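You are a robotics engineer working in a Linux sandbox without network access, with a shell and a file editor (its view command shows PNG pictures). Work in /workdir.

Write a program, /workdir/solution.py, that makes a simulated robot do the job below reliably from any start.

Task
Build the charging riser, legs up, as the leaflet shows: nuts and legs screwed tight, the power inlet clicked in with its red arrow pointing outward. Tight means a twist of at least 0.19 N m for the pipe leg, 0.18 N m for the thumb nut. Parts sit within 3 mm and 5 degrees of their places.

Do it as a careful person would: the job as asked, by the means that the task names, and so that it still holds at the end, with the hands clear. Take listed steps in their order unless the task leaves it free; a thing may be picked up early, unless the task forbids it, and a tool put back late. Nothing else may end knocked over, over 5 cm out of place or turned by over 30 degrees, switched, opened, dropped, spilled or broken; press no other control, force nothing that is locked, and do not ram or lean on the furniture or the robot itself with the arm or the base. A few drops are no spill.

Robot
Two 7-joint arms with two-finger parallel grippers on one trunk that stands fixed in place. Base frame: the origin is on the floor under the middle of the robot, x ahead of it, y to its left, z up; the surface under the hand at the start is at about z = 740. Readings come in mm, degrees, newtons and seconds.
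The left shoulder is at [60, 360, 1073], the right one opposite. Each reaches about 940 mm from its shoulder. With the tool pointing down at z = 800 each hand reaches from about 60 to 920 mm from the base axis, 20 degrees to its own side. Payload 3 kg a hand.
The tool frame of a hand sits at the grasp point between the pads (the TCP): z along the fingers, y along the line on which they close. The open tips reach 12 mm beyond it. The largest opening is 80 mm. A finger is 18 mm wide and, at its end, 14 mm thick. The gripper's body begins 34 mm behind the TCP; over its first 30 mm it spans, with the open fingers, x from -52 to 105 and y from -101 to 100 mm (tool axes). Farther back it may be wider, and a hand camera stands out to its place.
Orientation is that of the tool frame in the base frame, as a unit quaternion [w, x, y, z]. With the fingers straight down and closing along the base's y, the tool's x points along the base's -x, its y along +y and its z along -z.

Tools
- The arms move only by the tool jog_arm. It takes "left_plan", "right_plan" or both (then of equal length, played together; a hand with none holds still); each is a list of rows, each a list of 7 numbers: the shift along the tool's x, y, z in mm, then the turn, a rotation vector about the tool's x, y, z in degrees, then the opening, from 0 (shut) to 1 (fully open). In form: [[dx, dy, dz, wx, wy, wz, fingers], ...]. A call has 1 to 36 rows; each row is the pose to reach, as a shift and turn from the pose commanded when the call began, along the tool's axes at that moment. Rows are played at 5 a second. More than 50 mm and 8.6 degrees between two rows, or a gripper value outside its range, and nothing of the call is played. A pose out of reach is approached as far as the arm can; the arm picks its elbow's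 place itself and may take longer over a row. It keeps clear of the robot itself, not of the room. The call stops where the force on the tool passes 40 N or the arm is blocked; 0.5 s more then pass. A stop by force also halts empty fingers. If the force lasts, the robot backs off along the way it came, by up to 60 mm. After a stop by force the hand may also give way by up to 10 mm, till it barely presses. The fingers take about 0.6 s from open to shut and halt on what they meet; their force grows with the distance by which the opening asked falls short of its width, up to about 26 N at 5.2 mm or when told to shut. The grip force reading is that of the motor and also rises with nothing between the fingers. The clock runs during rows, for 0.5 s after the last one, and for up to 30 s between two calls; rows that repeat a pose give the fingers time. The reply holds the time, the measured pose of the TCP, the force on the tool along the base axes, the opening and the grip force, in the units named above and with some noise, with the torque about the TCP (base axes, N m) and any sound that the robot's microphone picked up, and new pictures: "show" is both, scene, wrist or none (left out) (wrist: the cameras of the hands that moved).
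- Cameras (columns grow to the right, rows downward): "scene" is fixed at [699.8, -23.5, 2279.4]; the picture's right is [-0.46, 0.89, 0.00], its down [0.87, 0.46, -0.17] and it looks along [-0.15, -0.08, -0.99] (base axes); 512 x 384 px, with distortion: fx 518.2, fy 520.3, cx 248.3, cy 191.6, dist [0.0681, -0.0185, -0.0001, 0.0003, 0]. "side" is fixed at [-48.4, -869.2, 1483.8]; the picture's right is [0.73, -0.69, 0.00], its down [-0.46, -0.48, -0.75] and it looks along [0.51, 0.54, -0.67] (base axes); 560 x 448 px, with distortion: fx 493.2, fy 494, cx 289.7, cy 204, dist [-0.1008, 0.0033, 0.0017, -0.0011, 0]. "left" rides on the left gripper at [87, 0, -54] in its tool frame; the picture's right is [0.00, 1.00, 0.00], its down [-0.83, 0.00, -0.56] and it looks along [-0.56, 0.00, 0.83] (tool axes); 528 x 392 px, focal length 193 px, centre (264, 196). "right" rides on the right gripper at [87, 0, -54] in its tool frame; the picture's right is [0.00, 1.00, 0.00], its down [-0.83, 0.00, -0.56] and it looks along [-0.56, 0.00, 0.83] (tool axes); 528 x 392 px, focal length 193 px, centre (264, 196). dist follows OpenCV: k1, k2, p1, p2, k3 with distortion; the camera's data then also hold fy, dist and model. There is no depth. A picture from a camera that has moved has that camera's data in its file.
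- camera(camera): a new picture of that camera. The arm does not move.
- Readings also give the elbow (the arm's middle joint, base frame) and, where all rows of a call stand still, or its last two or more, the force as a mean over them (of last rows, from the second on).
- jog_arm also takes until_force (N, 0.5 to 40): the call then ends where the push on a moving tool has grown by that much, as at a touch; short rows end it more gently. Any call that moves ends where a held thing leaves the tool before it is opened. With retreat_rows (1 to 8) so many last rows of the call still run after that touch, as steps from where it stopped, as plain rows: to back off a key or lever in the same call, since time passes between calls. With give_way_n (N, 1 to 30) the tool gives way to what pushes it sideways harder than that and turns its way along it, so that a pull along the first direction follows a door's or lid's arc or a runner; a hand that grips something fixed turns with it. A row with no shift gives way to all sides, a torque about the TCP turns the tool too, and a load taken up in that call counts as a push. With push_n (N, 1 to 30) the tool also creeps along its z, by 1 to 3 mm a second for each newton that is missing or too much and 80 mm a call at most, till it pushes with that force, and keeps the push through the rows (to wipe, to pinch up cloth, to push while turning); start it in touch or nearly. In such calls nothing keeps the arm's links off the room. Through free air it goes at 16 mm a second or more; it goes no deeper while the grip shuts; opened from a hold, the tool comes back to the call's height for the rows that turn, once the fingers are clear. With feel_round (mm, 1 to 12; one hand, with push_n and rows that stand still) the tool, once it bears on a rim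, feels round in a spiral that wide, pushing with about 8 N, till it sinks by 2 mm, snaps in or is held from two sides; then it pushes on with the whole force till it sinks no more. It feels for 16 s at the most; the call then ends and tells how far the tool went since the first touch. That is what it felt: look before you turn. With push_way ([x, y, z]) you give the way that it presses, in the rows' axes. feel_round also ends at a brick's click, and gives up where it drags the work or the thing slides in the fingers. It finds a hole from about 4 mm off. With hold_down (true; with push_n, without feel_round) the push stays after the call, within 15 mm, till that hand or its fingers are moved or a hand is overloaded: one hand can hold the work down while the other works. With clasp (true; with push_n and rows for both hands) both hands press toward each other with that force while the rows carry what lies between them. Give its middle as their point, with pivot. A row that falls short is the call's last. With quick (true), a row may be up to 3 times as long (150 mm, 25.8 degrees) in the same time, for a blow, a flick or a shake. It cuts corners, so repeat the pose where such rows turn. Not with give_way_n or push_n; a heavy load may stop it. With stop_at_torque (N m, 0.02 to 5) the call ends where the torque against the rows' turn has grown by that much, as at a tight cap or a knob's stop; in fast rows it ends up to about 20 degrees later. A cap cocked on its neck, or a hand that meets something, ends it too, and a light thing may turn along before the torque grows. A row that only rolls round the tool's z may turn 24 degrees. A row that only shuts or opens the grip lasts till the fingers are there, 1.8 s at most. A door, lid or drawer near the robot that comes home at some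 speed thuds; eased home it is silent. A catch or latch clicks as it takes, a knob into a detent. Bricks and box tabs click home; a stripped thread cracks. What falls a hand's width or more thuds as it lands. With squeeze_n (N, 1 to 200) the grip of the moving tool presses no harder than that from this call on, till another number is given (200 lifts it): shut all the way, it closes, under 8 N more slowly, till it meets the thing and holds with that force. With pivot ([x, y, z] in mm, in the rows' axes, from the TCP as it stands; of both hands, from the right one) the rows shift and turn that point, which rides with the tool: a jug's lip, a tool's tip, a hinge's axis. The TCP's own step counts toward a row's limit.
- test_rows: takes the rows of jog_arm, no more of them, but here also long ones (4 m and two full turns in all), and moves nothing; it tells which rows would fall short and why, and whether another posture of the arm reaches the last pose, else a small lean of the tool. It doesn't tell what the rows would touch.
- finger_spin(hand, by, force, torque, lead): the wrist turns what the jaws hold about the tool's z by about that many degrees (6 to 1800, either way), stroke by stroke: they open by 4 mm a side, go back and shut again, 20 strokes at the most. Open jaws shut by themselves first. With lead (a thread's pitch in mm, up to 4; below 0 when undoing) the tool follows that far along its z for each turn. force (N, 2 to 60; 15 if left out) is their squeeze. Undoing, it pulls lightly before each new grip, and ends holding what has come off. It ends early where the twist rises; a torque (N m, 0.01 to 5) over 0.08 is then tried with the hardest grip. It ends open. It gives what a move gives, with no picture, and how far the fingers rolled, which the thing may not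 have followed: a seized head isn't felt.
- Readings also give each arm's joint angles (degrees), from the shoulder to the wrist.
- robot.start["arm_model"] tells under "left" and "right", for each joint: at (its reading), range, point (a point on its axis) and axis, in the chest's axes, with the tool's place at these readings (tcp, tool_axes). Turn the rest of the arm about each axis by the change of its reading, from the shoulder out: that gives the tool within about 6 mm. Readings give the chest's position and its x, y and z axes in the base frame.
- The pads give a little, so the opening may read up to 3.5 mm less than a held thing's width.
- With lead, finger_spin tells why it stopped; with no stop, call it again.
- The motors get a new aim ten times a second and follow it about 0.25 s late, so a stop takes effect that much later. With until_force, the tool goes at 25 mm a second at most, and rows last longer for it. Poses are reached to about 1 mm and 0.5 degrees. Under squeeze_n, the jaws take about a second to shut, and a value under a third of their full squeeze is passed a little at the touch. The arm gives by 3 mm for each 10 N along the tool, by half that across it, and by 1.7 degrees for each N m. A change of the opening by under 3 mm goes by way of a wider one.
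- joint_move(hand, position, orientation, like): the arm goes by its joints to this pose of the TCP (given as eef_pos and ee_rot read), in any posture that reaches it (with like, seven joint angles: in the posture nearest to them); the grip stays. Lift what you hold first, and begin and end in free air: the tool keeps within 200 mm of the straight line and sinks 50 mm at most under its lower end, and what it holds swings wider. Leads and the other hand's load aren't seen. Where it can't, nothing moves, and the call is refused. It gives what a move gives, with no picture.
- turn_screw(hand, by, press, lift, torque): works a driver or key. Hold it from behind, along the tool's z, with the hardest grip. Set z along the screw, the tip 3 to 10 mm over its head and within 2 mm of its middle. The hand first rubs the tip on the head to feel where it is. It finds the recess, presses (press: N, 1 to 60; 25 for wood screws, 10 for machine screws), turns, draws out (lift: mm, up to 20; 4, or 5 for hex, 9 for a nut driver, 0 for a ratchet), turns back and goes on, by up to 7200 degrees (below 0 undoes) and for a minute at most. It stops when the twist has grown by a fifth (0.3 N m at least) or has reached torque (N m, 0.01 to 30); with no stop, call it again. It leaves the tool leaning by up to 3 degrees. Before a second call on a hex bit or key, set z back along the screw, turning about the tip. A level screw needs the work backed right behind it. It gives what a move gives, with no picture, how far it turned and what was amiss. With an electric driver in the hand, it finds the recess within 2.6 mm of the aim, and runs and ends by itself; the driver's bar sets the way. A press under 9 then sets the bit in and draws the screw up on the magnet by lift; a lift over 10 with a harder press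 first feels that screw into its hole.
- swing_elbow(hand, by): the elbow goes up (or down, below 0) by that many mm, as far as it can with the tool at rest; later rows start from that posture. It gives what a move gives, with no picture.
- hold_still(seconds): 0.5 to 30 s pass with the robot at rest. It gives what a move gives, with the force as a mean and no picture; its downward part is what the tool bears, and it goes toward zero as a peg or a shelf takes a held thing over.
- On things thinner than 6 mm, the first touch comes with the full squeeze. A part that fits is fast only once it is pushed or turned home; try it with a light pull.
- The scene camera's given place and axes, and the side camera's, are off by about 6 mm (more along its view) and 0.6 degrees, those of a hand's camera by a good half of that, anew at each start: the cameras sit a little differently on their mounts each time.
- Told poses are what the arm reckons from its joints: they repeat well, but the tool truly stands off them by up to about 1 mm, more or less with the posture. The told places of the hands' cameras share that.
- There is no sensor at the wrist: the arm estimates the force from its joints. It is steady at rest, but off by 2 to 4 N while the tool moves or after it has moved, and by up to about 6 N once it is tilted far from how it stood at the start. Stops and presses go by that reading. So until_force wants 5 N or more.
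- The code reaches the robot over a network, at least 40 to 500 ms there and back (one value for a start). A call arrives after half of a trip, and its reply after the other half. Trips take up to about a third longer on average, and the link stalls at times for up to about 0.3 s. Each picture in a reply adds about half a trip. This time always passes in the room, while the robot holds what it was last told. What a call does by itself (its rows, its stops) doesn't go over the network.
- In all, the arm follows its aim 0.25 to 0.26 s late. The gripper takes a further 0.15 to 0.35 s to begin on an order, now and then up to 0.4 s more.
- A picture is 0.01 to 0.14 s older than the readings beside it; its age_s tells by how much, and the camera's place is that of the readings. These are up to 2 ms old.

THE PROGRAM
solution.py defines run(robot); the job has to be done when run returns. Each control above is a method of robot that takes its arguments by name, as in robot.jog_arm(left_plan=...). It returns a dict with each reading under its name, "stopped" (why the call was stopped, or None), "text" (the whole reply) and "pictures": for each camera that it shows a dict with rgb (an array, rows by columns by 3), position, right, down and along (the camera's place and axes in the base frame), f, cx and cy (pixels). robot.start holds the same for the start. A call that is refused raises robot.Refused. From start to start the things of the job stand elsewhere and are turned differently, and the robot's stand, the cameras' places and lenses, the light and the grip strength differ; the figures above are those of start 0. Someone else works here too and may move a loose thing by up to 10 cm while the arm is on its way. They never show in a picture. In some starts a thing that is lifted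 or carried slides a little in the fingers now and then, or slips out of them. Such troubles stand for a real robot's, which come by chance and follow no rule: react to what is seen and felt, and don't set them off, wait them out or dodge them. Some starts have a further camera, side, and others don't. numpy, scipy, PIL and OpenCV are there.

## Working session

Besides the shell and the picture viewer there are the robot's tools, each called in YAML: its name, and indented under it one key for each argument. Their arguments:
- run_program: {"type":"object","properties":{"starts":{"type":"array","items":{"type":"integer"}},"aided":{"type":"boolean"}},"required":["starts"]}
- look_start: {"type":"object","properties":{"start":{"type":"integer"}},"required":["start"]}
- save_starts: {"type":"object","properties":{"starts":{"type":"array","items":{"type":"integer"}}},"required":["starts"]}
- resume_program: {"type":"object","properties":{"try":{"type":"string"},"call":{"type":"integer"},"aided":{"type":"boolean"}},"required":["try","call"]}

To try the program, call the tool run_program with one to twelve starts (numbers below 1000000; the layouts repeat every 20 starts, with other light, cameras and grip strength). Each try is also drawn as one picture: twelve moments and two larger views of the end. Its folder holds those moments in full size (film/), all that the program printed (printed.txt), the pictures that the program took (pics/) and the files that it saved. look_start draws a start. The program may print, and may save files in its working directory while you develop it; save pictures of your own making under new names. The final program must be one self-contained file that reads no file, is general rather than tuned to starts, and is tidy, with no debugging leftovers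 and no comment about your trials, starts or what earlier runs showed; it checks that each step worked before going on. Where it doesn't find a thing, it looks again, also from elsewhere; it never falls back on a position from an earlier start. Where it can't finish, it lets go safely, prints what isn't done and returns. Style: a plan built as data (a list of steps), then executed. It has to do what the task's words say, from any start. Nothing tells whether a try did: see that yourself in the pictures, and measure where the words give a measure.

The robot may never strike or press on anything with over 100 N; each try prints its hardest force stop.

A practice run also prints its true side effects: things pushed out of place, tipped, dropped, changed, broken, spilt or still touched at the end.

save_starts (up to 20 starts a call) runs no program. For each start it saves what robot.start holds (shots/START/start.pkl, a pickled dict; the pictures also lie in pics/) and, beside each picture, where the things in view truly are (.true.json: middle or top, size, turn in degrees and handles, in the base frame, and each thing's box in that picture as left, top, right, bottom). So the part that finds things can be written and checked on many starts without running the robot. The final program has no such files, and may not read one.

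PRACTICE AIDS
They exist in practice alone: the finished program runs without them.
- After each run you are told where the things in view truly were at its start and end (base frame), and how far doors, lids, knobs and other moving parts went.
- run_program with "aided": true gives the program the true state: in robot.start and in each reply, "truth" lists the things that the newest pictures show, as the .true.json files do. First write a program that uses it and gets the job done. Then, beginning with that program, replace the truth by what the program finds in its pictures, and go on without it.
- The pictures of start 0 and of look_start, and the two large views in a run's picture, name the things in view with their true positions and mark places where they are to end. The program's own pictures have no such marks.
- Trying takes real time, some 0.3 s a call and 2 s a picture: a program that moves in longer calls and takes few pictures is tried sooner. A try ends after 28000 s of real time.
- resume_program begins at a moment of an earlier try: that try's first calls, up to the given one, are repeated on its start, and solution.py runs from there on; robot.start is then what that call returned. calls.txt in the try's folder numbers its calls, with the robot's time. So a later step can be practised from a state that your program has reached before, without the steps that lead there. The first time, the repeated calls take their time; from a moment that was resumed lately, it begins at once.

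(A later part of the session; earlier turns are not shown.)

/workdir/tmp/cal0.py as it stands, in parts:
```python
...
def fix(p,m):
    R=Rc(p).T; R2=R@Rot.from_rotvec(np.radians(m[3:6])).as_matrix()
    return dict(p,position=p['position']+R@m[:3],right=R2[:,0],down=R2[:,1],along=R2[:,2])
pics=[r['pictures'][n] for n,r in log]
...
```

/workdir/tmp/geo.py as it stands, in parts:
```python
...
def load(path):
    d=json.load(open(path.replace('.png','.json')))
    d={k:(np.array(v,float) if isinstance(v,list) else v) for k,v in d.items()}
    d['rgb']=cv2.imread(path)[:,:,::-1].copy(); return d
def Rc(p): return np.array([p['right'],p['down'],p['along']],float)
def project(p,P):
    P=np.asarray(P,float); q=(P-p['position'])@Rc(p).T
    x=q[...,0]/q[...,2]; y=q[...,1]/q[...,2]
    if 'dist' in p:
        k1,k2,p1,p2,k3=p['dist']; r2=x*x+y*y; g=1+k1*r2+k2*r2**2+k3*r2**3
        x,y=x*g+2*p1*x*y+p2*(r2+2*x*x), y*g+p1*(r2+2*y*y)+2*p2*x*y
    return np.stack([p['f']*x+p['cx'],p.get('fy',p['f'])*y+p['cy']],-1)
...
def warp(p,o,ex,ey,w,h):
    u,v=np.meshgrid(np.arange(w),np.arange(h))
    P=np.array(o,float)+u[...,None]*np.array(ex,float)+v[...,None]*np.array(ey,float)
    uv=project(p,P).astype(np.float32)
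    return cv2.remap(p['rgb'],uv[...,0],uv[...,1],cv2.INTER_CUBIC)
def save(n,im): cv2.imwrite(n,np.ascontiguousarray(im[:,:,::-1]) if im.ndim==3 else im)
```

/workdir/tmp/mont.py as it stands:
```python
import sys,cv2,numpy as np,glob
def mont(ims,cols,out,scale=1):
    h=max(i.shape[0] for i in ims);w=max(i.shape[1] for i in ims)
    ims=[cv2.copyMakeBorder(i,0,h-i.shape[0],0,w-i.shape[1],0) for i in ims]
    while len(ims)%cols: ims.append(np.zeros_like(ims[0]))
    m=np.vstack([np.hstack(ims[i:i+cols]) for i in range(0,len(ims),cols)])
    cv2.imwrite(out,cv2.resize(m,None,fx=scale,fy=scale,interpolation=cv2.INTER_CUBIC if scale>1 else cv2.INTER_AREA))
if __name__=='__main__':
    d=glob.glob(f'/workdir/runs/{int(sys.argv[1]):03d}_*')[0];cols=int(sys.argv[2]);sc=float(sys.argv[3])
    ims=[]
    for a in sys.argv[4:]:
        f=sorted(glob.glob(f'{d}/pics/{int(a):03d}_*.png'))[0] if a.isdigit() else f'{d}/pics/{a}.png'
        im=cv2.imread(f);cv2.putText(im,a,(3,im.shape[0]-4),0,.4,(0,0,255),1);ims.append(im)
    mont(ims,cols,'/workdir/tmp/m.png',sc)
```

```bash
cd /workdir/tmp; cat > k.py <<'E'
from cal0 import *
np.set_printoptions(precision=2,suppress=True,linewidth=200)
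st=pickle.load(open('../shots/0/start.pkl','rb'))
def fk(n,q):
    m=st['arm_model'][n];R=np.array(m['tool_axes']).T;p=np.array(m['tcp'])
    for i in range(6,-1,-1):
        a=np.array(m['axis'][i]);M=Rot.from_rotvec(a/np.linalg.norm(a)*np.radians(q[i]-m['at'][i])).as_matrix()
        p=m['point'][i]+M@(p-m['point'][i]);R=M@R
    return p+[0,0,1073],R
for n,r in log:
    q=r[n+'_ee_rot'];R=Rot.from_quat([*q[1:],q[0]]).as_matrix();p=r['pictures'][n]
    d=p['position']-r[n+'_eef_pos'];pf,Rf=fk(n,r[n+'_joint angles'])
    Cm=np.array([[0,1,0],[-.8272,0,-.5619],[-.5619,0,.8272]])
    print(n[0],R.T@d,d-R@[87,0,-53.5],np.degrees(Rot.from_matrix(Rc(p).T@Cm@R.T).as_rotvec()),'fk',pf-r[n+'_eef_pos'],np.degrees(Rot.from_matrix(Rf@R.T).as_rotvec()),r[n+'_joint angles'])
E
python3 k.py
```

```text
r [ 87.26  -0.56 -53.25] [-0.33 -0.52 -0.25] [0.11 0.03 0.07] fk [-0.   -0.35 -0.02] [0.07 0.04 0.06] [5.0, 6.6, 18.9, 122.0, -2.8, 52.0, 32.8]
r [ 87.26  -0.38 -53.25] [-0.31 -0.35 -0.25] [0.1  0.04 0.  ] fk [-0.31  0.79  0.17] [ 0.08 -0.05  0.14] [6.9, 18.9, 16.5, 125.9, -9.1, 36.4, 37.0]
r [ 86.14  -0.73 -53.22] [-0.39 -1.06 -0.28] [0.07 0.03 0.02] fk [-0.68  0.36 -0.7 ] [0.04 0.07 0.06] [14.2, 13.4, 7.0, 133.6, -2.5, 33.3, 93.1]
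r [ 86.86   0.69 -53.17] [-0.67  0.23 -0.33] [0.05 0.01 0.05] fk [0.22 0.76 0.39] [ 0.04 -0.1   0.07] [-2.9, 19.5, 31.7, 127.9, -16.8, 36.7, -41.9]
r [ 86.42   0.91 -53.13] [-1.07 -0.14 -0.37] [0.08 0.13 0.03] fk [0.32 0.38 0.54] [ 0.07 -0.01 -0.03] [-12.8, 13.5, 42.2, 134.3, -15.7, 36.4, -88.6]
r [ 87.43   0.13 -53.6 ] [-0.44 -0.11 -0.05] [0.03 0.02 0.05] fk [ 0.35 -0.45  0.56] [ 0.   -0.04 -0.06] [8.6, 11.1, 15.2, 145.5, -7.8, 4.1, 1.0]
r [ 87.22  -0.19 -53.29] [-0.29 -0.15 -0.14] [ 0.06 -0.04 -0.01] fk [-0.22 -0.51 -0.34] [-0.05  0.03 -0.08] [10.5, 27.3, 10.4, 108.2, 2.5, 58.5, 25.8]
r [ 87.32  -0.23 -53.15] [-0.33 -0.02 -0.41] [ 0.08 -0.04 -0.09] fk [-0.12  0.37 -0.42] [ 0.04 -0.03 -0.04] [-7.4, 15.4, 23.7, 134.9, 39.7, 26.8, -13.0]
r [ 87.46  -0.02 -53.28] [-0.4  -0.25 -0.2 ] [ 0.1  -0.02  0.07] fk [-0.02 -0.75 -0.26] [ 0.01 -0.03 -0.06] [29.0, 21.7, 4.8, 118.9, -29.0, 48.2, 34.8]
r [ 87.36  -0.48 -53.05] [-0.42 -0.44 -0.45] [ 0.02 -0.02 -0.05] fk [-0.22 -0.31 -0.26] [-0.04 -0.02 -0.08] [14.6, 28.6, 7.5, 121.6, -7.0, 30.4, 34.1]
r [ 87.17   0.63 -53.45] [-0.65 -0.09 -0.05] [ 0.14  0.02 -0.07] fk [0.21 0.06 0.55] [ 0.06 -0.05 -0.05] [3.2, 29.7, 26.2, 124.3, -25.3, 31.1, -34.6]
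r [ 87.18  -0.5  -53.21] [-0.24 -0.48 -0.29] [ 0.03 -0.03  0.  ] fk [ 0.47 -0.42  0.27] [-0.02 -0.14  0.02] [-0.9, 18.9, 7.7, 138.1, -5.8, 23.2, 18.7]
r [ 86.92   0.59 -53.37] [-0.58  0.16 -0.13] [0.01 0.05 0.05] fk [-0.47  0.23 -0.29] [-0.07  0.06  0.09] [-14.9, 18.5, 24.1, 141.4, -19.7, 23.0, -56.6]
r [ 87.14   0.9  -53.15] [-0.91 -0.02 -0.35] [0.1  0.1  0.02] fk [-0.37  0.35 -0.31] [0.02 0.09 0.09] [-29.0, 9.2, 25.8, 145.6, -9.3, 26.5, -78.1]
r [ 87.2   -0.13 -53.3 ] [-0.2  -0.13 -0.2 ] [ 0.04  0.05 -0.03] fk [-0.26  0.55 -0.54] [ 0.03  0.05 -0.04] [-17.0, 41.9, 5.4, 97.9, -5.7, 40.5, -8.7]
r [ 86.99   0.5  -53.47] [-0.49  0.07 -0.03] [ 0.1   0.03 -0.01] fk [ 0.46 -0.02  0.49] [-0.02 -0.06 -0.  ] [-31.5, 35.9, 21.1, 112.4, -21.5, 35.5, -79.3]
r [ 87.5   -0.35 -53.08] [-0.49 -0.35 -0.43] [ 0.02  0.01 -0.05] fk [ 0.07  0.36 -0.02] [-0.05 -0.04  0.01] [-34.2, -9.8, 16.5, 140.7, 3.7, 48.6, -20.6]
r [ 87.6   -0.35 -53.08] [-0.59 -0.35 -0.43] [ 0.02  0.02 -0.02] fk [-0.13  0.36 -0.02] [-0.05 -0.04  0.01] [-34.2, -9.8, 16.5, 140.7, 3.7, 48.6, -20.6]
l [ 86.12   0.33 -53.02] [ 0.92  0.22 -0.48] [ 0.09 -0.01 -0.01] fk [-0.36  0.1   0.35] [ 0.08 -0.02 -0.08] [38.4, 33.2, 7.8, 82.1, -4.6, 64.9, 39.7]
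l [ 86.3    0.21 -53.02] [ 0.72  0.12 -0.48] [0.1  0.   0.03] fk [-0.33 -0.65  0.79] [ 0.   -0.05 -0.08] [40.2, 41.4, 5.2, 86.7, -4.2, 51.9, 39.5]
l [ 85.97  -0.05 -53.03] [ 0.7   0.75 -0.47] [ 0.02  0.08 -0.03] fk [-0.29  0.16 -0.02] [-0.01  0.05 -0.03] [47.6, 35.5, -5.2, 97.0, 4.2, 47.6, 90.3]
l [ 87.17   0.24 -53.11] [ 0.26  0.15 -0.39] [-0.01  0.01  0.04] fk [ 0.09 -0.21  0.67] [-0.12 -0.05  0.06] [31.5, 42.9, 21.8, 87.4, -18.6, 53.4, -37.7]
l [ 86.94   0.18 -53.06] [ 0.07 -0.18 -0.44] [ 0.03 -0.    0.01] fk [-0.    0.39 -0.21] [ 0.05 -0.09 -0.03] [23.6, 38.3, 30.9, 95.6, -23.7, 52.6, -76.5]
l [ 86.53   0.61 -52.74] [ 0.93  0.01 -0.55] [ 0.01 -0.    0.01] fk [-0.08  0.2  -0.42] [0.03 0.03 0.01] [40.8, 30.2, 5.2, 112.5, -13.2, 17.8, 16.8]
l [ 86.17   0.61 -53.3 ] [ 0.89  0.36 -0.45] [0.09 0.06 0.05] fk [ 0.29  0.67 -0.07] [0.07 0.05 0.11] [17.2, 35.3, 23.1, 106.2, 18.1, 29.9, 13.2]
l [ 86.29   0.21 -53.08] [ 0.73  0.12 -0.42] [0.1  0.09 0.01] fk [-0.05 -0.69  0.04] [ 0.04  0.05 -0.02] [28.7, 34.3, 3.6, 109.9, -3.4, 35.8, 27.3]
l [ 86.86   0.61 -52.85] [ 0.59 -0.21 -0.64] [0.01 0.11 0.01] fk [0.15 0.12 0.2 ] [-0.04  0.05  0.11] [15.3, 34.8, 20.9, 112.4, -20.4, 36.2, -47.4]
l [ 86.96   0.62 -53.05] [ 0.61 -0.12 -0.45] [ 0.02 -0.02  0.02] fk [ 0.45 -0.07  0.42] [ 0.01 -0.13 -0.06] [-3.9, 4.1, 21.6, 136.0, -2.2, 40.3, -77.7]
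l [ 86.01   0.36 -52.9 ] [ 1.03  0.23 -0.6 ] [ 0.03  0.03 -0.01] fk [-0.21  0.19 -0.68] [ 0.01  0.05 -0.06] [0.0, 12.1, 10.7, 128.5, -3.5, 39.7, 6.0]
l [ 86.26  -0.29 -53.01] [ 0.38  0.7  -0.48] [ 0.07 -0.05  0.03] fk [0.42 0.38 0.55] [ 0.   -0.16  0.06] [8.6, 3.1, 5.8, 137.1, -0.6, 39.5, 97.7]
```

```bash
cd /workdir/tmp; cat > meas.py <<'E'
from cal0 import *
mr,zr,ml,zl=pickle.load(open('cal0.pkl','rb'))
P=[fix(p,mr if i<18 else ml) for i,p in enumerate(pics)]
def ortho(p,C,yaw,z,hx,hy,k,grid=10):
    a=np.radians(yaw);ex=np.array([np.cos(a),np.sin(a),0]);ey=np.array([-ex[1],ex[0],0])
    O=np.array([C[0],C[1],z])-ex*hx-ey*hy
    im=warp(p,O,ey*k,ex*k,int(2*hy/k),int(2*hx/k)).copy()
    for x in range(-(hx//grid)*grid,hx+1,grid):
        for y in range(-(hy//grid)*grid,hy+1,grid):
            cv2.circle(im,(int(round((y+hy)/k)),int(round((x+hx)/k))),2 if x*y else 3,(255,0,0) if x*y else (0,0,255),-1)
    return im
if __name__=='__main__':
    save('m.png',np.vstack([ortho(P[1],(540,-133),-7.3,zr,110,220,.25),np.hstack([ortho(P[9],(540,-133),-7.3,zr,70,88,.2),ortho(P[10],(540,-133),-7.3,zr,70,88,.2)])]))
E
python3 meas.py
```

```text
(no output)
```

View /workdir/tmp/m.png

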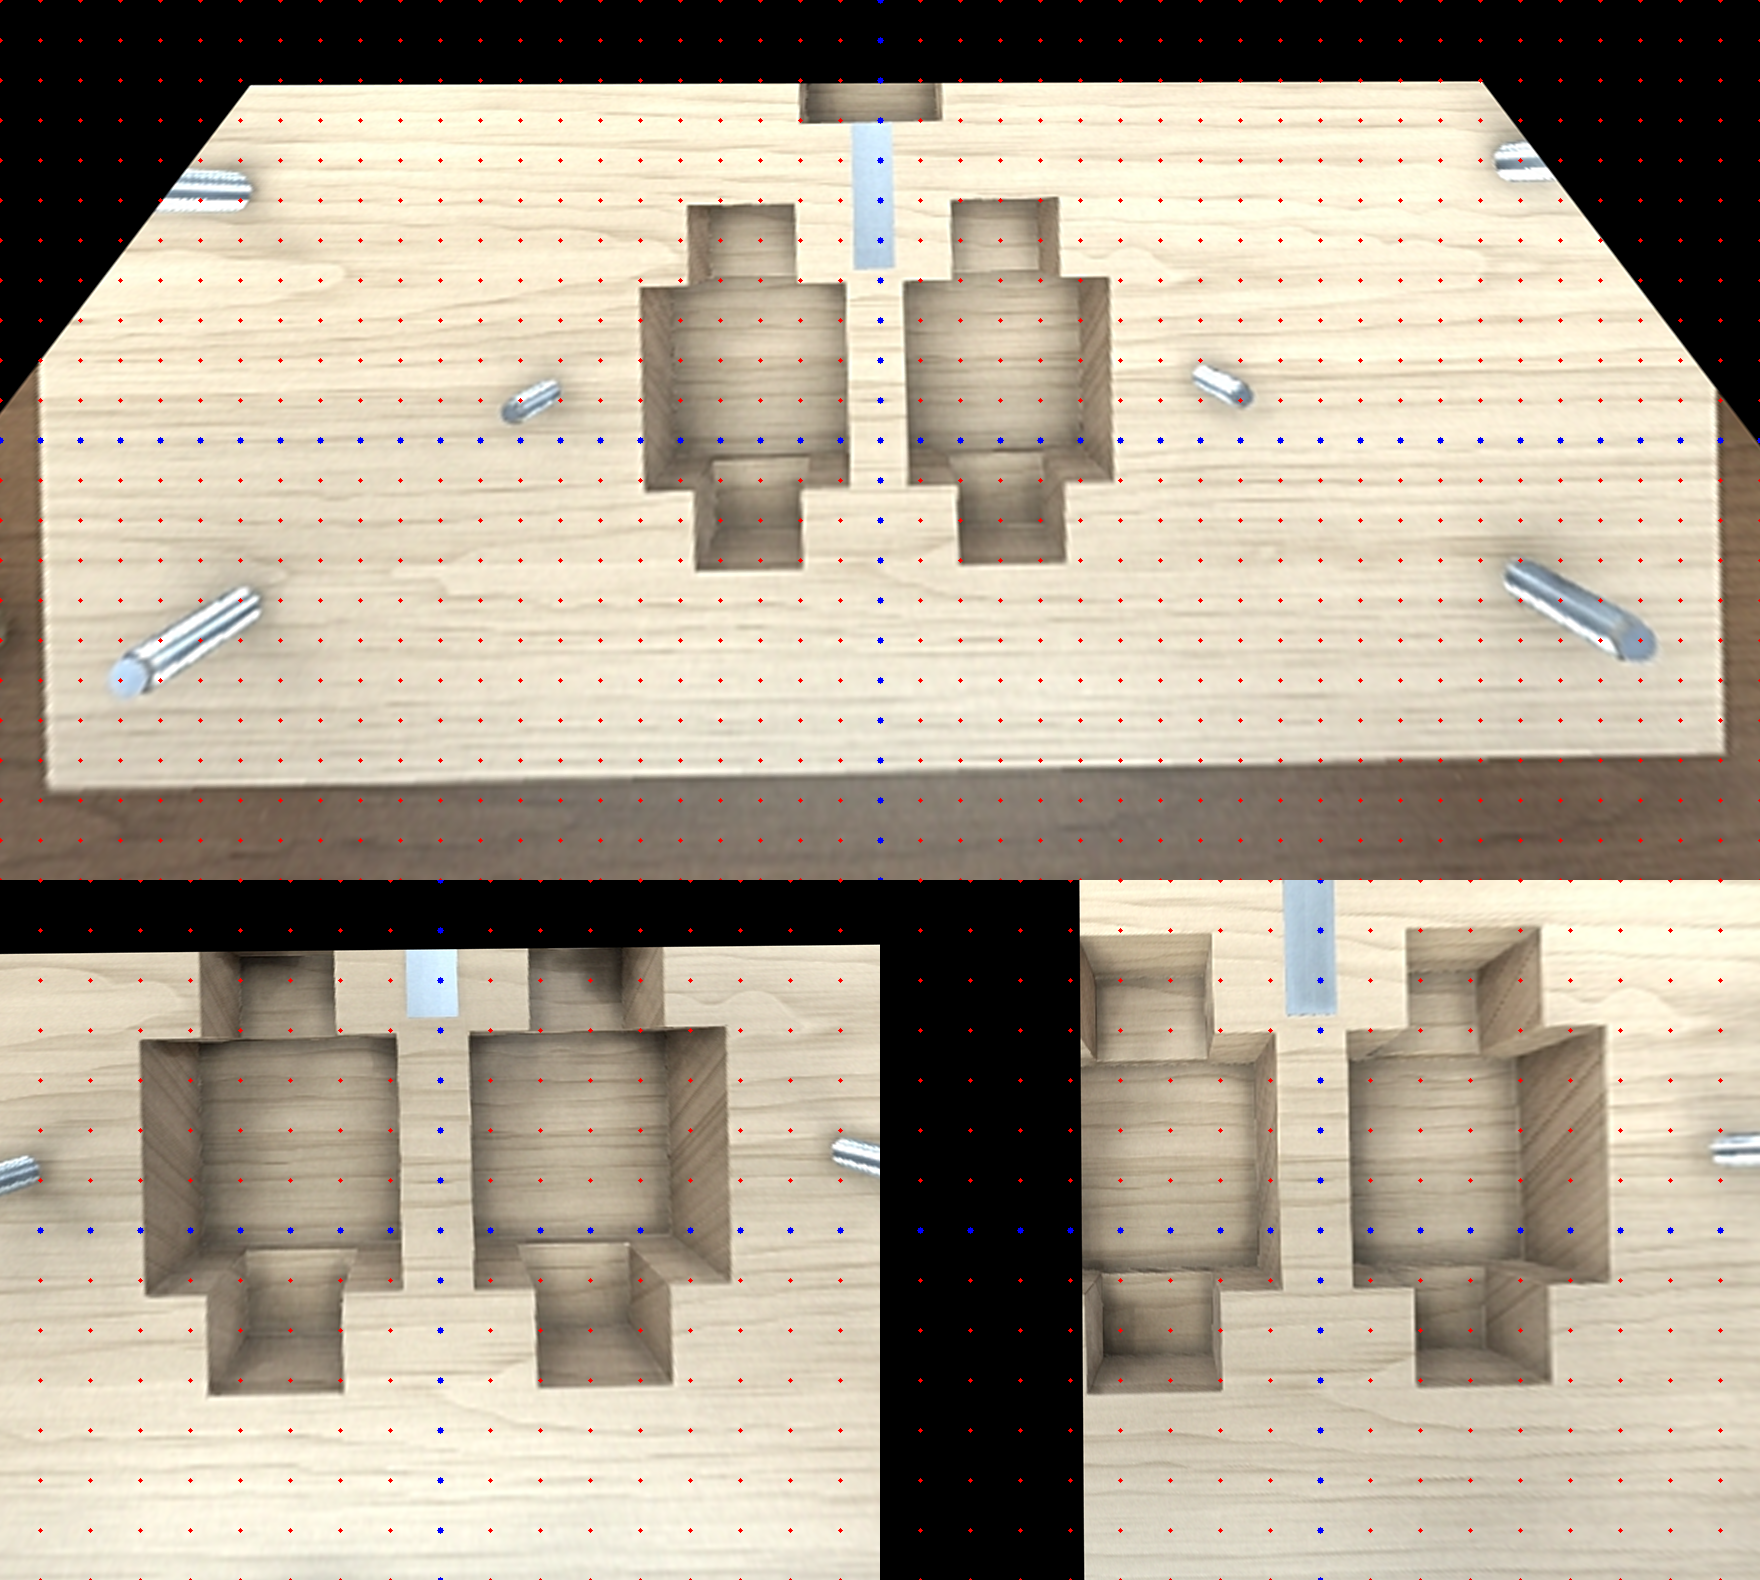

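```bash
cd /workdir/tmp; cat > fitb.py <<'E'
from cal0 import *
from scipy.ndimage import map_coordinates
for p in pics: p['cx']-=.5;p['cy']-=.5
mr,zr,ml,zl=pickle.load(open('cal0.pkl','rb'))
names='hx hy px py pc sw sl ix0 ix1 iy'.split()
d0=np.array([97.5,210,25.6,25.6,33,13.5,45.6,-91,-65,17.6])
def model(d):
    hx,hy,px,py,pc,sw,sl,ix0,ix1,iy=d
    polys=[np.array([[hx,hy],[-hx,hy],[-hx,-hy],[hx,-hy]])]
    cr=np.array([[sl,sw],[px,sw],[px,py],[-px,py],[-px,sw],[-sl,sw],[-sl,-sw],[-px,-sw],[-px,-py],[px,-py],[px,-sw],[sl,-sw]])[::-1]
    polys+=[cr+[0,pc],cr-[0,pc],np.array([[ix1,iy],[ix0,iy],[ix0,-iy],[ix1,-iy]])[::-1]]
    return polys
def samples(d):
    P=[];T=[]
    for q,q0 in zip(model(d),model(d0)):
        for i in range(len(q)):
            L=np.linalg.norm(q0[i]-q0[i-1]);n=int(L/(6 if L>100 else 2.5));t=np.linspace(2.5/L,1-2.5/L,n)[:,None]
            P.append(q[i-1]*(1-t)+q[i]*t);T.append(np.tile((q0[i]-q0[i-1])/L,(n,1)))
    return np.c_[np.vstack(P),np.zeros(sum(map(len,P)))],np.c_[np.vstack(T),np.zeros(sum(map(len,P)))]
def place(b,P): return P@Rot.from_euler('z',b[3],degrees=True).as_matrix().T+b[:3]
def edges(p,P,Q,reach):
    uv=project(p,P);t=project(p,Q)-uv;t/=np.linalg.norm(t,axis=1)[:,None];n=np.c_[-t[:,1],t[:,0]]
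    g=cv2.GaussianBlur(p['rgb'].astype(np.float32).mean(2),(0,0),.6)
    s=np.arange(-reach-.5,reach+.51,.25)
    pr=0
    for k in (-1,0,1):
        xy=uv[:,None]+s[None,:,None]*n[:,None]+k*t[:,None]
        pr=pr+map_coordinates(g,[xy[...,1],xy[...,0]],order=3,mode='nearest')/3
    G=pr[:,:-4]-pr[:,4:];j=G.argmax(1).clip(1,G.shape[1]-2);r=np.arange(len(j))
    off=s[2:-2][j]+.25*np.clip((G[r,j-1]-G[r,j+1])/(2*(G[r,j-1]+G[r,j+1]-2*G[r,j])-1e-9),-1,1)
    ok=(G[r,j]>5)&(uv>4).all(1)&(uv[:,0]<523)&(uv[:,1]<255)&((P-p['position'])@p['along']>20)
    return uv+off[:,None]*n,n,ok
def run(idx,m,z):
    x=np.r_[m,526,-132.5,z,-6,0,d0]
    for reach in (4,2,1.5):
        P,T=samples(x[11:]);E=[edges(fix(pics[i],x),place(x[6:10],P),place(x[6:10],P+T),reach) for i in idx]
        def res(x,split=False):
            W=place(x[6:10],samples(x[11:])[0])
            r=[((project(fix(pics[i],x),W[ok])-e[ok])*n[ok]).sum(1)+x[10] for i,(e,n,ok) in zip(idx,E)]
            return r if split else np.concatenate(r)
        s=least_squares(res,x,loss='cauchy',f_scale=.3);x=s.x
        print(len(s.fun),np.median(abs(s.fun)),x[:11],dict(zip(names,x[11:].round(2).tolist())))
    for i,(e,n,ok) in zip(idx,E):
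        P=samples(x[11:])[0][ok]
        s=least_squares(lambda b:((project(fix(pics[i],x),place(x[6:10]+b,P))-e[ok])*n[ok]).sum(1)+x[10],np.zeros(4),loss='cauchy',f_scale=.2)
        print(i,ok.sum(),s.x,np.median(abs(s.fun)))
    return x
if __name__=='__main__':
    xr=run(range(13),mr,zr);xl=run(range(18,27),ml,zl)
    pickle.dump((xr,xl),open('cal1.pkl','wb'))
E
python3 fitb.py
```

```text
3835 0.10207438419722842 [   0.188   -1.812    1.916    0.21    -0.17    -0.207  526.151 -132.417  770.656   -6.052    0.116] {'hx': 96.96, 'hy': 209.91, 'px': 25.93, 'py': 25.93, 'pc': 32.99, 'sw': 13.61, 'sl': 46.07, 'ix0': -91.16, 'ix1': -65.73, 'iy': 17.9}
3848 0.10321554262529212 [   0.191   -1.823    1.906    0.205   -0.171   -0.208  526.15  -132.415  770.657   -6.051    0.12 ] {'hx': 96.97, 'hy': 209.91, 'px': 25.93, 'py': 25.94, 'pc': 33.0, 'sw': 13.62, 'sl': 46.08, 'ix0': -91.18, 'ix1': -65.72, 'iy': 17.9}
3848 0.10323796151515316 [   0.191   -1.823    1.906    0.205   -0.171   -0.207  526.151 -132.415  770.657   -6.051    0.12 ] {'hx': 96.97, 'hy': 209.91, 'px': 25.93, 'py': 25.94, 'pc': 33.0, 'sw': 13.62, 'sl': 46.08, 'ix0': -91.18, 'ix1': -65.72, 'iy': 17.9}
0 433 [-0.199  0.088 -0.071 -0.014] 0.11086537573477799
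1 337 [-0.127  0.031 -0.014 -0.031] 0.1029761166225713
2 349 [ 0.056  0.019 -0.155 -0.004] 0.05533872995193807
3 339 [-0.027 -0.001  0.022 -0.008] 0.08642425033188177
4 377 [-0.093  0.048  0.094  0.016] 0.06713503139204226
5 383 [ 0.081  0.04   0.041 -0.018] 0.05337257373958565
6 365 [ 0.039 -0.003 -0.029  0.025] 0.12448238155328455
7 323 [ 0.054 -0.033 -0.042 -0.013] 0.07050680528421885
8 328 [-0.044  0.076  0.019  0.012] 0.04888991291305661
9 190 [ 0.033 -0.098  0.006 -0.019] 0.09456389231058931
10 261 [ 0.071 -0.14   0.135 -0.004] 0.10043067852729666
11 94 [ 0.037 -0.012 -0.026  0.017] 0.054065225019366704
12 69 [ 0.017 -0.016  0.019  0.005] 0.057823066619601474
2665 0.13220881050415226 [   2.727   -0.026    1.002   -0.255    0.104    0.25   526.395 -131.631  769.543   -5.933    0.134] {'hx': 97.03, 'hy': 209.91, 'px': 25.89, 'py': 25.97, 'pc': 33.04, 'sw': 13.64, 'sl': 46.02, 'ix0': -91.28, 'ix1': -65.73, 'iy': 17.91}
2674 0.1315399769844971 [   2.727   -0.029    0.99    -0.259    0.104    0.25   526.395 -131.629  769.567   -5.934    0.136] {'hx': 97.02, 'hy': 209.91, 'px': 25.9, 'py': 25.97, 'pc': 33.04, 'sw': 13.64, 'sl': 46.03, 'ix0': -91.27, 'ix1': -65.72, 'iy': 17.91}
2673 0.13136261433644425 [   2.725   -0.026    0.987   -0.259    0.105    0.25   526.394 -131.629  769.57    -5.934    0.136] {'hx': 97.02, 'hy': 209.91, 'px': 25.9, 'py': 25.97, 'pc': 33.04, 'sw': 13.64, 'sl': 46.03, 'ix0': -91.27, 'ix1': -65.71, 'iy': 17.91}
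18 404 [ 0.004 -0.062  0.021 -0.027] 0.09917897957179624
19 336 [-0.064 -0.009 -0.111  0.   ] 0.11020865890550818
20 360 [ 0.035  0.003 -0.    -0.016] 0.06986461652106513
21 340 [-0.083  0.201  0.072  0.003] 0.07995783287127418
22 379 [ 0.032 -0.269  0.302  0.002] 0.059678300526438466
23 375 [ 0.041  0.056 -0.23  -0.005] 0.06787670708933766
24 326 [0.1   0.01  0.216 0.023] 0.08799142718077162
25 83 [-0.123  0.083  0.024 -0.043] 0.05955922199845792
26 70 [ 0.093 -0.079  0.037  0.024] 0.04579295258732809
```

```bash
cd /workdir/tmp; cat > ov.py <<'E'
from fitb import *
from mont import mont
xr,xl=pickle.load(open('cal1.pkl','rb'))
P=[fix(p,xr if i<18 else xl) for i,p in enumerate(pics)]
def old(i,n):
    p=load(f'../runs/002_start0/pics/{i:03d}_{n}.png');p['cx']-=.5;p['cy']-=.5;return fix(p,xr if n=='right' else xl)
def circ(r,z,c=(0,0)): t=np.linspace(0,2*np.pi,40);return np.c_[c[0]+r*np.cos(t),c[1]+r*np.sin(t),z+0*t]
def rect(a,b,z,c=(0,0)):
    q=np.array([[a,b],[-a,b],[-a,-b],[a,-b],[a,b]])+c
    return np.vstack([np.c_[np.linspace(q[i],q[i+1],12),np.full(12,z)] for i in range(4)])
def ov(p,curves,pose,S=480):
    W=place(np.array(pose,float),np.vstack(curves));uv=project(p,W);c=(uv.min(0)+uv.max(0))/2;k=S/((uv.max(0)-uv.min(0)).max()+14)
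    M=np.array([[k,0,S/2-k*c[0]],[0,k,S/2-k*c[1]]])
    im=cv2.warpAffine(p['rgb'],M,(S,S),flags=cv2.INTER_CUBIC)[:,:,::-1].copy()
    for q in uv@M[:,:2].T+M[:,2]: cv2.circle(im,(int(round(q[0])),int(round(q[1]))),1,(0,0,255),-1)
    cv2.putText(im,'%.1f px/mm'%(k*p['f']/((W.mean(0)-p['position'])@p['along'])),(2,14),0,.5,(255,0,255),1)
    return im
B=xr[6:10];BL=xl[6:10]
if __name__=='__main__':
  nut=onz(old(35,'left'),[(946-660)/1.25-.4,(1215-980)/1.25-.4],751.5);print(nut)
  inl=onz(old(26,'right'),[(1003-660)/1.25,(749-490)/1.25],770);print(inl)
  fl=onz(old(31,'right'),[329.5/1.25,(1211-980)/1.25],745);print(fl)
  ims=[ov(P[12],[circ(5,0,(52,-160)),circ(5,25,(52,-160))],B),ov(P[11],[circ(5,0,(52,-160)),circ(5,25,(52,-160))],B),
  ov(P[12],[circ(3,0,(0,-82)),circ(3,17,(0,-82))],B),ov(P[10],[rect(26,26,0,(0,33)),rect(26,26,-23,(0,33)),rect(10,13.6,-19,(36,33))],B),
  ov(old(21,'right'),[rect(12.75,17.9,0,(-78.5,0)),rect(12.75,17.9,-12,(-78.5,0))],B),
  ov(old(35,'left'),[circ(15,0),circ(15,12),circ(3,12)],[nut[0],nut[1],739.6,0]),
  ov(old(36,'left'),[circ(10,0),circ(15,16),circ(15,25),circ(12,28)],[611,388,739.6,0]),
  ov(old(35,'left'),[circ(10,0),circ(15,16),circ(15,25),circ(12,28)],[611,388,739.6,0]),
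  ov(old(31,'right'),[circ(36,0),circ(36,4),circ(6,4),circ(18,20),circ(14,20),circ(18,8)],[426,-558,740.6,0]),
  ov(old(29,'right'),[circ(36,0),circ(36,4),circ(6,4),circ(18,20),circ(14,20),circ(18,8)],[426,-558,740.6,0]),
  ov(old(29,'right'),[rect(25,25,0),rect(25,25,15),circ(9,15),circ(16.5,15)],[332,-377,740.6,48]),
  ov(old(26,'right'),[rect(18,27,0,(82,0)),rect(18,27,5,(82,0)),circ(4,5,(82,0))],[510,-435,752.6,-6]),
  ov(old(26,'right'),[rect(12,17,0),rect(12,17,30)],[inl[0],inl[1],740.6,35]),
  ov(P[15],[rect(12,17,0),rect(12,17,30)],[inl[0],inl[1],740.6,35]),
  ov(P[14],[rect(12,17,0),rect(12,17,30)],[inl[0],inl[1],740.6,35]),
  ov(P[28],[circ(13.5,0),circ(13.5,115),circ(10.5,115)],[584,262,759.6,0])]
  mont(ims,4,'m.png')
E
python3 ov.py
```

```text
[440.897 394.357 751.5  ]
[ 645.088 -502.457  770.   ]
[ 424.679 -558.691  745.   ]
```

View /workdir/tmp/m.png

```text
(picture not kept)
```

```bash
cd /workdir; cat > src/a_geometry.py <<'E'
"""Builds the charging riser, legs up, in the order of its leaflet.

Everything is found with the hand cameras, which are first calibrated on the board.
Lengths are in mm and angles in degrees; poses are 4 x 4 matrices.
"""
import itertools
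import re
from dataclasses import dataclass, field

import cv2
import numpy as np
from scipy.ndimage import map_coordinates
from scipy.optimize import least_squares
from scipy.spatial.transform import Rotation


class Trouble(Exception):
    """Something did not go as planned."""


# ---------------------------------------------------------------- geometry

X, Y, Z, RX, RY, RZ = range(6)
inv, norm = np.linalg.inv, np.linalg.norm


def pose_of(x=0.0, y=0.0, z=0.0, rx=0.0, ry=0.0, rz=0.0):
    """The pose given by a shift and a rotation vector."""
    pose = np.eye(4)
    pose[:3, :3] = cv2.Rodrigues(np.radians([rx, ry, rz]))[0]
    pose[:3, 3] = x, y, z
    return pose


def vector_of(pose):
    return np.r_[pose[:3, 3], Rotation.from_matrix(pose[:3, :3]).as_rotvec(degrees=True)]


def apply(pose, points):
    return np.asarray(points, float) @ pose[:3, :3].T + pose[:3, 3]


def raised(pose, height):
    return pose_of(z=height) @ pose


def yaw_of(pose):
    return np.degrees(np.arctan2(pose[1, 0], pose[0, 0]))


def tilt_of(pose):
    return np.degrees(np.arccos(np.clip(pose[2, 2], -1, 1)))


def wrapped(angle, period=360):
    return (angle + period / 2) % period - period / 2


def ring(radius, z, count=32):
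    angle = np.linspace(0, 2 * np.pi, count, endpoint=False)
    return np.c_[radius * np.cos(angle), radius * np.sin(angle), np.full(count, z)]


def lathe(*profile):
    """The corners of a convex turned body, from (radius, z) pairs."""
    return np.vstack([ring(radius, z) for radius, z in profile])


def block(length, width, height, radius):
    """The corners of a block with rounded upright edges that stands on the origin."""
    middles = itertools.product(*[(radius - side / 2, side / 2 - radius) for side in (length, width)], (0, height))
    return np.vstack([ring(radius, 0, 12) + middle for middle in middles])


def grid(*axes):
    return np.stack(np.meshgrid(*axes, indexing="ij"), -1).reshape(-1, len(axes)).astype(float)


def rectangle(x0, x1, y0, y1):
    return np.array([[x1, y1], [x0, y1], [x0, y0], [x1, y0]], float)

E
cat > tmp/fitp.py <<'E'
import sys; sys.path.insert(0,'../src')
from ov import *
from a_geometry import lathe,block
def sil(p,W,step=2.):
    uv=project(p,W).astype(np.float32);h=cv2.convexHull(uv,returnPoints=False)[:,0];a,b=h,np.roll(h,-1)
    L=np.linalg.norm(uv[b]-uv[a],axis=1);c=np.r_[0,np.cumsum(L)];s=np.arange(step/2,c[-1],step);k=np.searchsorted(c,s)-1
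    return a[k],b[k],((s-c[k])/L[k])[:,None]
def cedges(p,P,Q,reach):
    uv=project(p,P);t=project(p,Q)-uv;t/=np.linalg.norm(t,axis=1)[:,None];n=np.c_[t[:,1],-t[:,0]]
    lab=cv2.cvtColor(p['rgb'].astype(np.float32)/255,cv2.COLOR_RGB2Lab)*np.float32([1,2,2])
    g=cv2.GaussianBlur(lab,(0,0),.6);s=np.arange(-reach-.5,reach+.51,.25)
    xy=uv[:,None]+s[None,:,None]*n[:,None]
    pr=np.stack([map_coordinates(g[...,c],[xy[...,1],xy[...,0]],order=3,mode='nearest') for c in range(3)],-1)
    G=np.linalg.norm(pr[:,:-4]-pr[:,4:],axis=2);j=G.argmax(1).clip(1,G.shape[1]-2);r=np.arange(len(j))
    off=s[2:-2][j]+.25*np.clip((G[r,j-1]-G[r,j+1])/(2*(G[r,j-1]+G[r,j+1]-2*G[r,j])-1e-9),-1,1)
    ok=(G[r,j]>3)&(uv>4).all(1)&(uv[:,0]<523)&(uv[:,1]<365)
    return uv+off[:,None]*n,n,ok
def fit(name,views,shape,x0,fixed=()):
    x=np.array(x0,float)
    W=lambda x:place(x[:4],shape(*x[4:]))
    for reach in (6,4,3,2,1.5,1):
        E=[]
        for p in views:
            w=W(x);a,b,t=sil(p,w);P_=w[a]*(1-t)+w[b]*t;E.append((p,a,b,t,*cedges(p,P_,P_+(w[b]-w[a])*.1,reach)))
        def res(y):
            w=W(y);return np.concatenate([((project(p,w[a]*(1-t)+w[b]*t)-e)*n).sum(1)[ok] for p,a,b,t,e,n,ok in E]+[(y-x0)*.02])
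        free=[i for i in range(len(x)) if i not in fixed]
        def r2(v): y=x.copy();y[free]=v;return res(y)
        s=least_squares(r2,x[free],loss='cauchy',f_scale=.4);x[free]=s.x
    print(name,x,np.median(abs(s.fun)))
    return [ov(p,[shape(*x[4:])],x[:4],320) for p in views]
if __name__=='__main__':
  ims=fit('inlet',[old(26,'right'),P[14],P[15]],block,[645,-503,740.6,35,24,34,32,1.5],[2])
  ims+=fit('coil',[old(29,'right'),P[13]],block,[331,-377,740.6,48,50,50,15,4],[2])
  ims+=fit('foam',[P[14],P[15]],block,[735,-553,740.6,-144,49,49,9,1],[2])
  ims+=fit('nut',[old(35,'left')],lambda r,h:lathe((r,0),(r,h)),[441.5,394.3,739.6,0,15,10],[2,3])
  ims+=fit('glide',[old(36,'left'),old(35,'left'),P[28]],lambda r,a,b:lathe((r,a),(r,b),(11,(b+28)/2+.3),(6,27.6),(1,28)),[611,388,739.6,0,15,14,24],[2,3])
  ims+=fit('flange',[old(31,'right'),P[16]],lambda r,h:lathe((r,0),(r,h)),[425,-558.5,740.6,0,36,3],[2,3])
  ims+=fit('leg',[P[27],P[28],P[29]],lambda r,h:lathe((r,0),(r,h)),[584,262,759.6,0,13.4,115],[2,3])
  ims+=fit('plate',[P[13],P[16]],block,[510,-435,752.6,-6,200,54,5,.3],[2,7])
  mont(ims,6,'m.png')
E
cd tmp; python3 fitp.py; python3 -c "
from meas import ortho
from ov import *
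s=load('../runs/002_start0/pics/039_scene.png')
save('m2.png',ortho(s,B[:2],B[3],740,480,700,.8,50))"
```

```text
inlet [ 649.41  -501.535  740.6     34.792   24.025   34.011   26.342    1.362] 0.1527188977377149
coil [ 331.574 -378.113  740.6     47.861   47.701   47.195   14.703    0.048] 0.16991228476404485
foam [ 734.207 -554.176  740.6   -143.835   48.858   48.862    7.408    1.226] 0.0799611169543511
nut [441.201 394.416 739.6     0.     13.748  12.224] 0.2098808808770385
glide [611.659 387.84  739.6     0.     14.75   13.821  25.162] 0.15099593244311615
flange [ 425.479 -558.885  740.6      0.      36.065    2.743] 0.17914986898651283
leg [584.035 261.663 759.6     0.     13.088 109.86 ] 0.27361453345342013
plate [ 509.063 -435.49   752.6     -6.038  200.194   53.819    4.222    0.3  ] 0.10465199500323684
```

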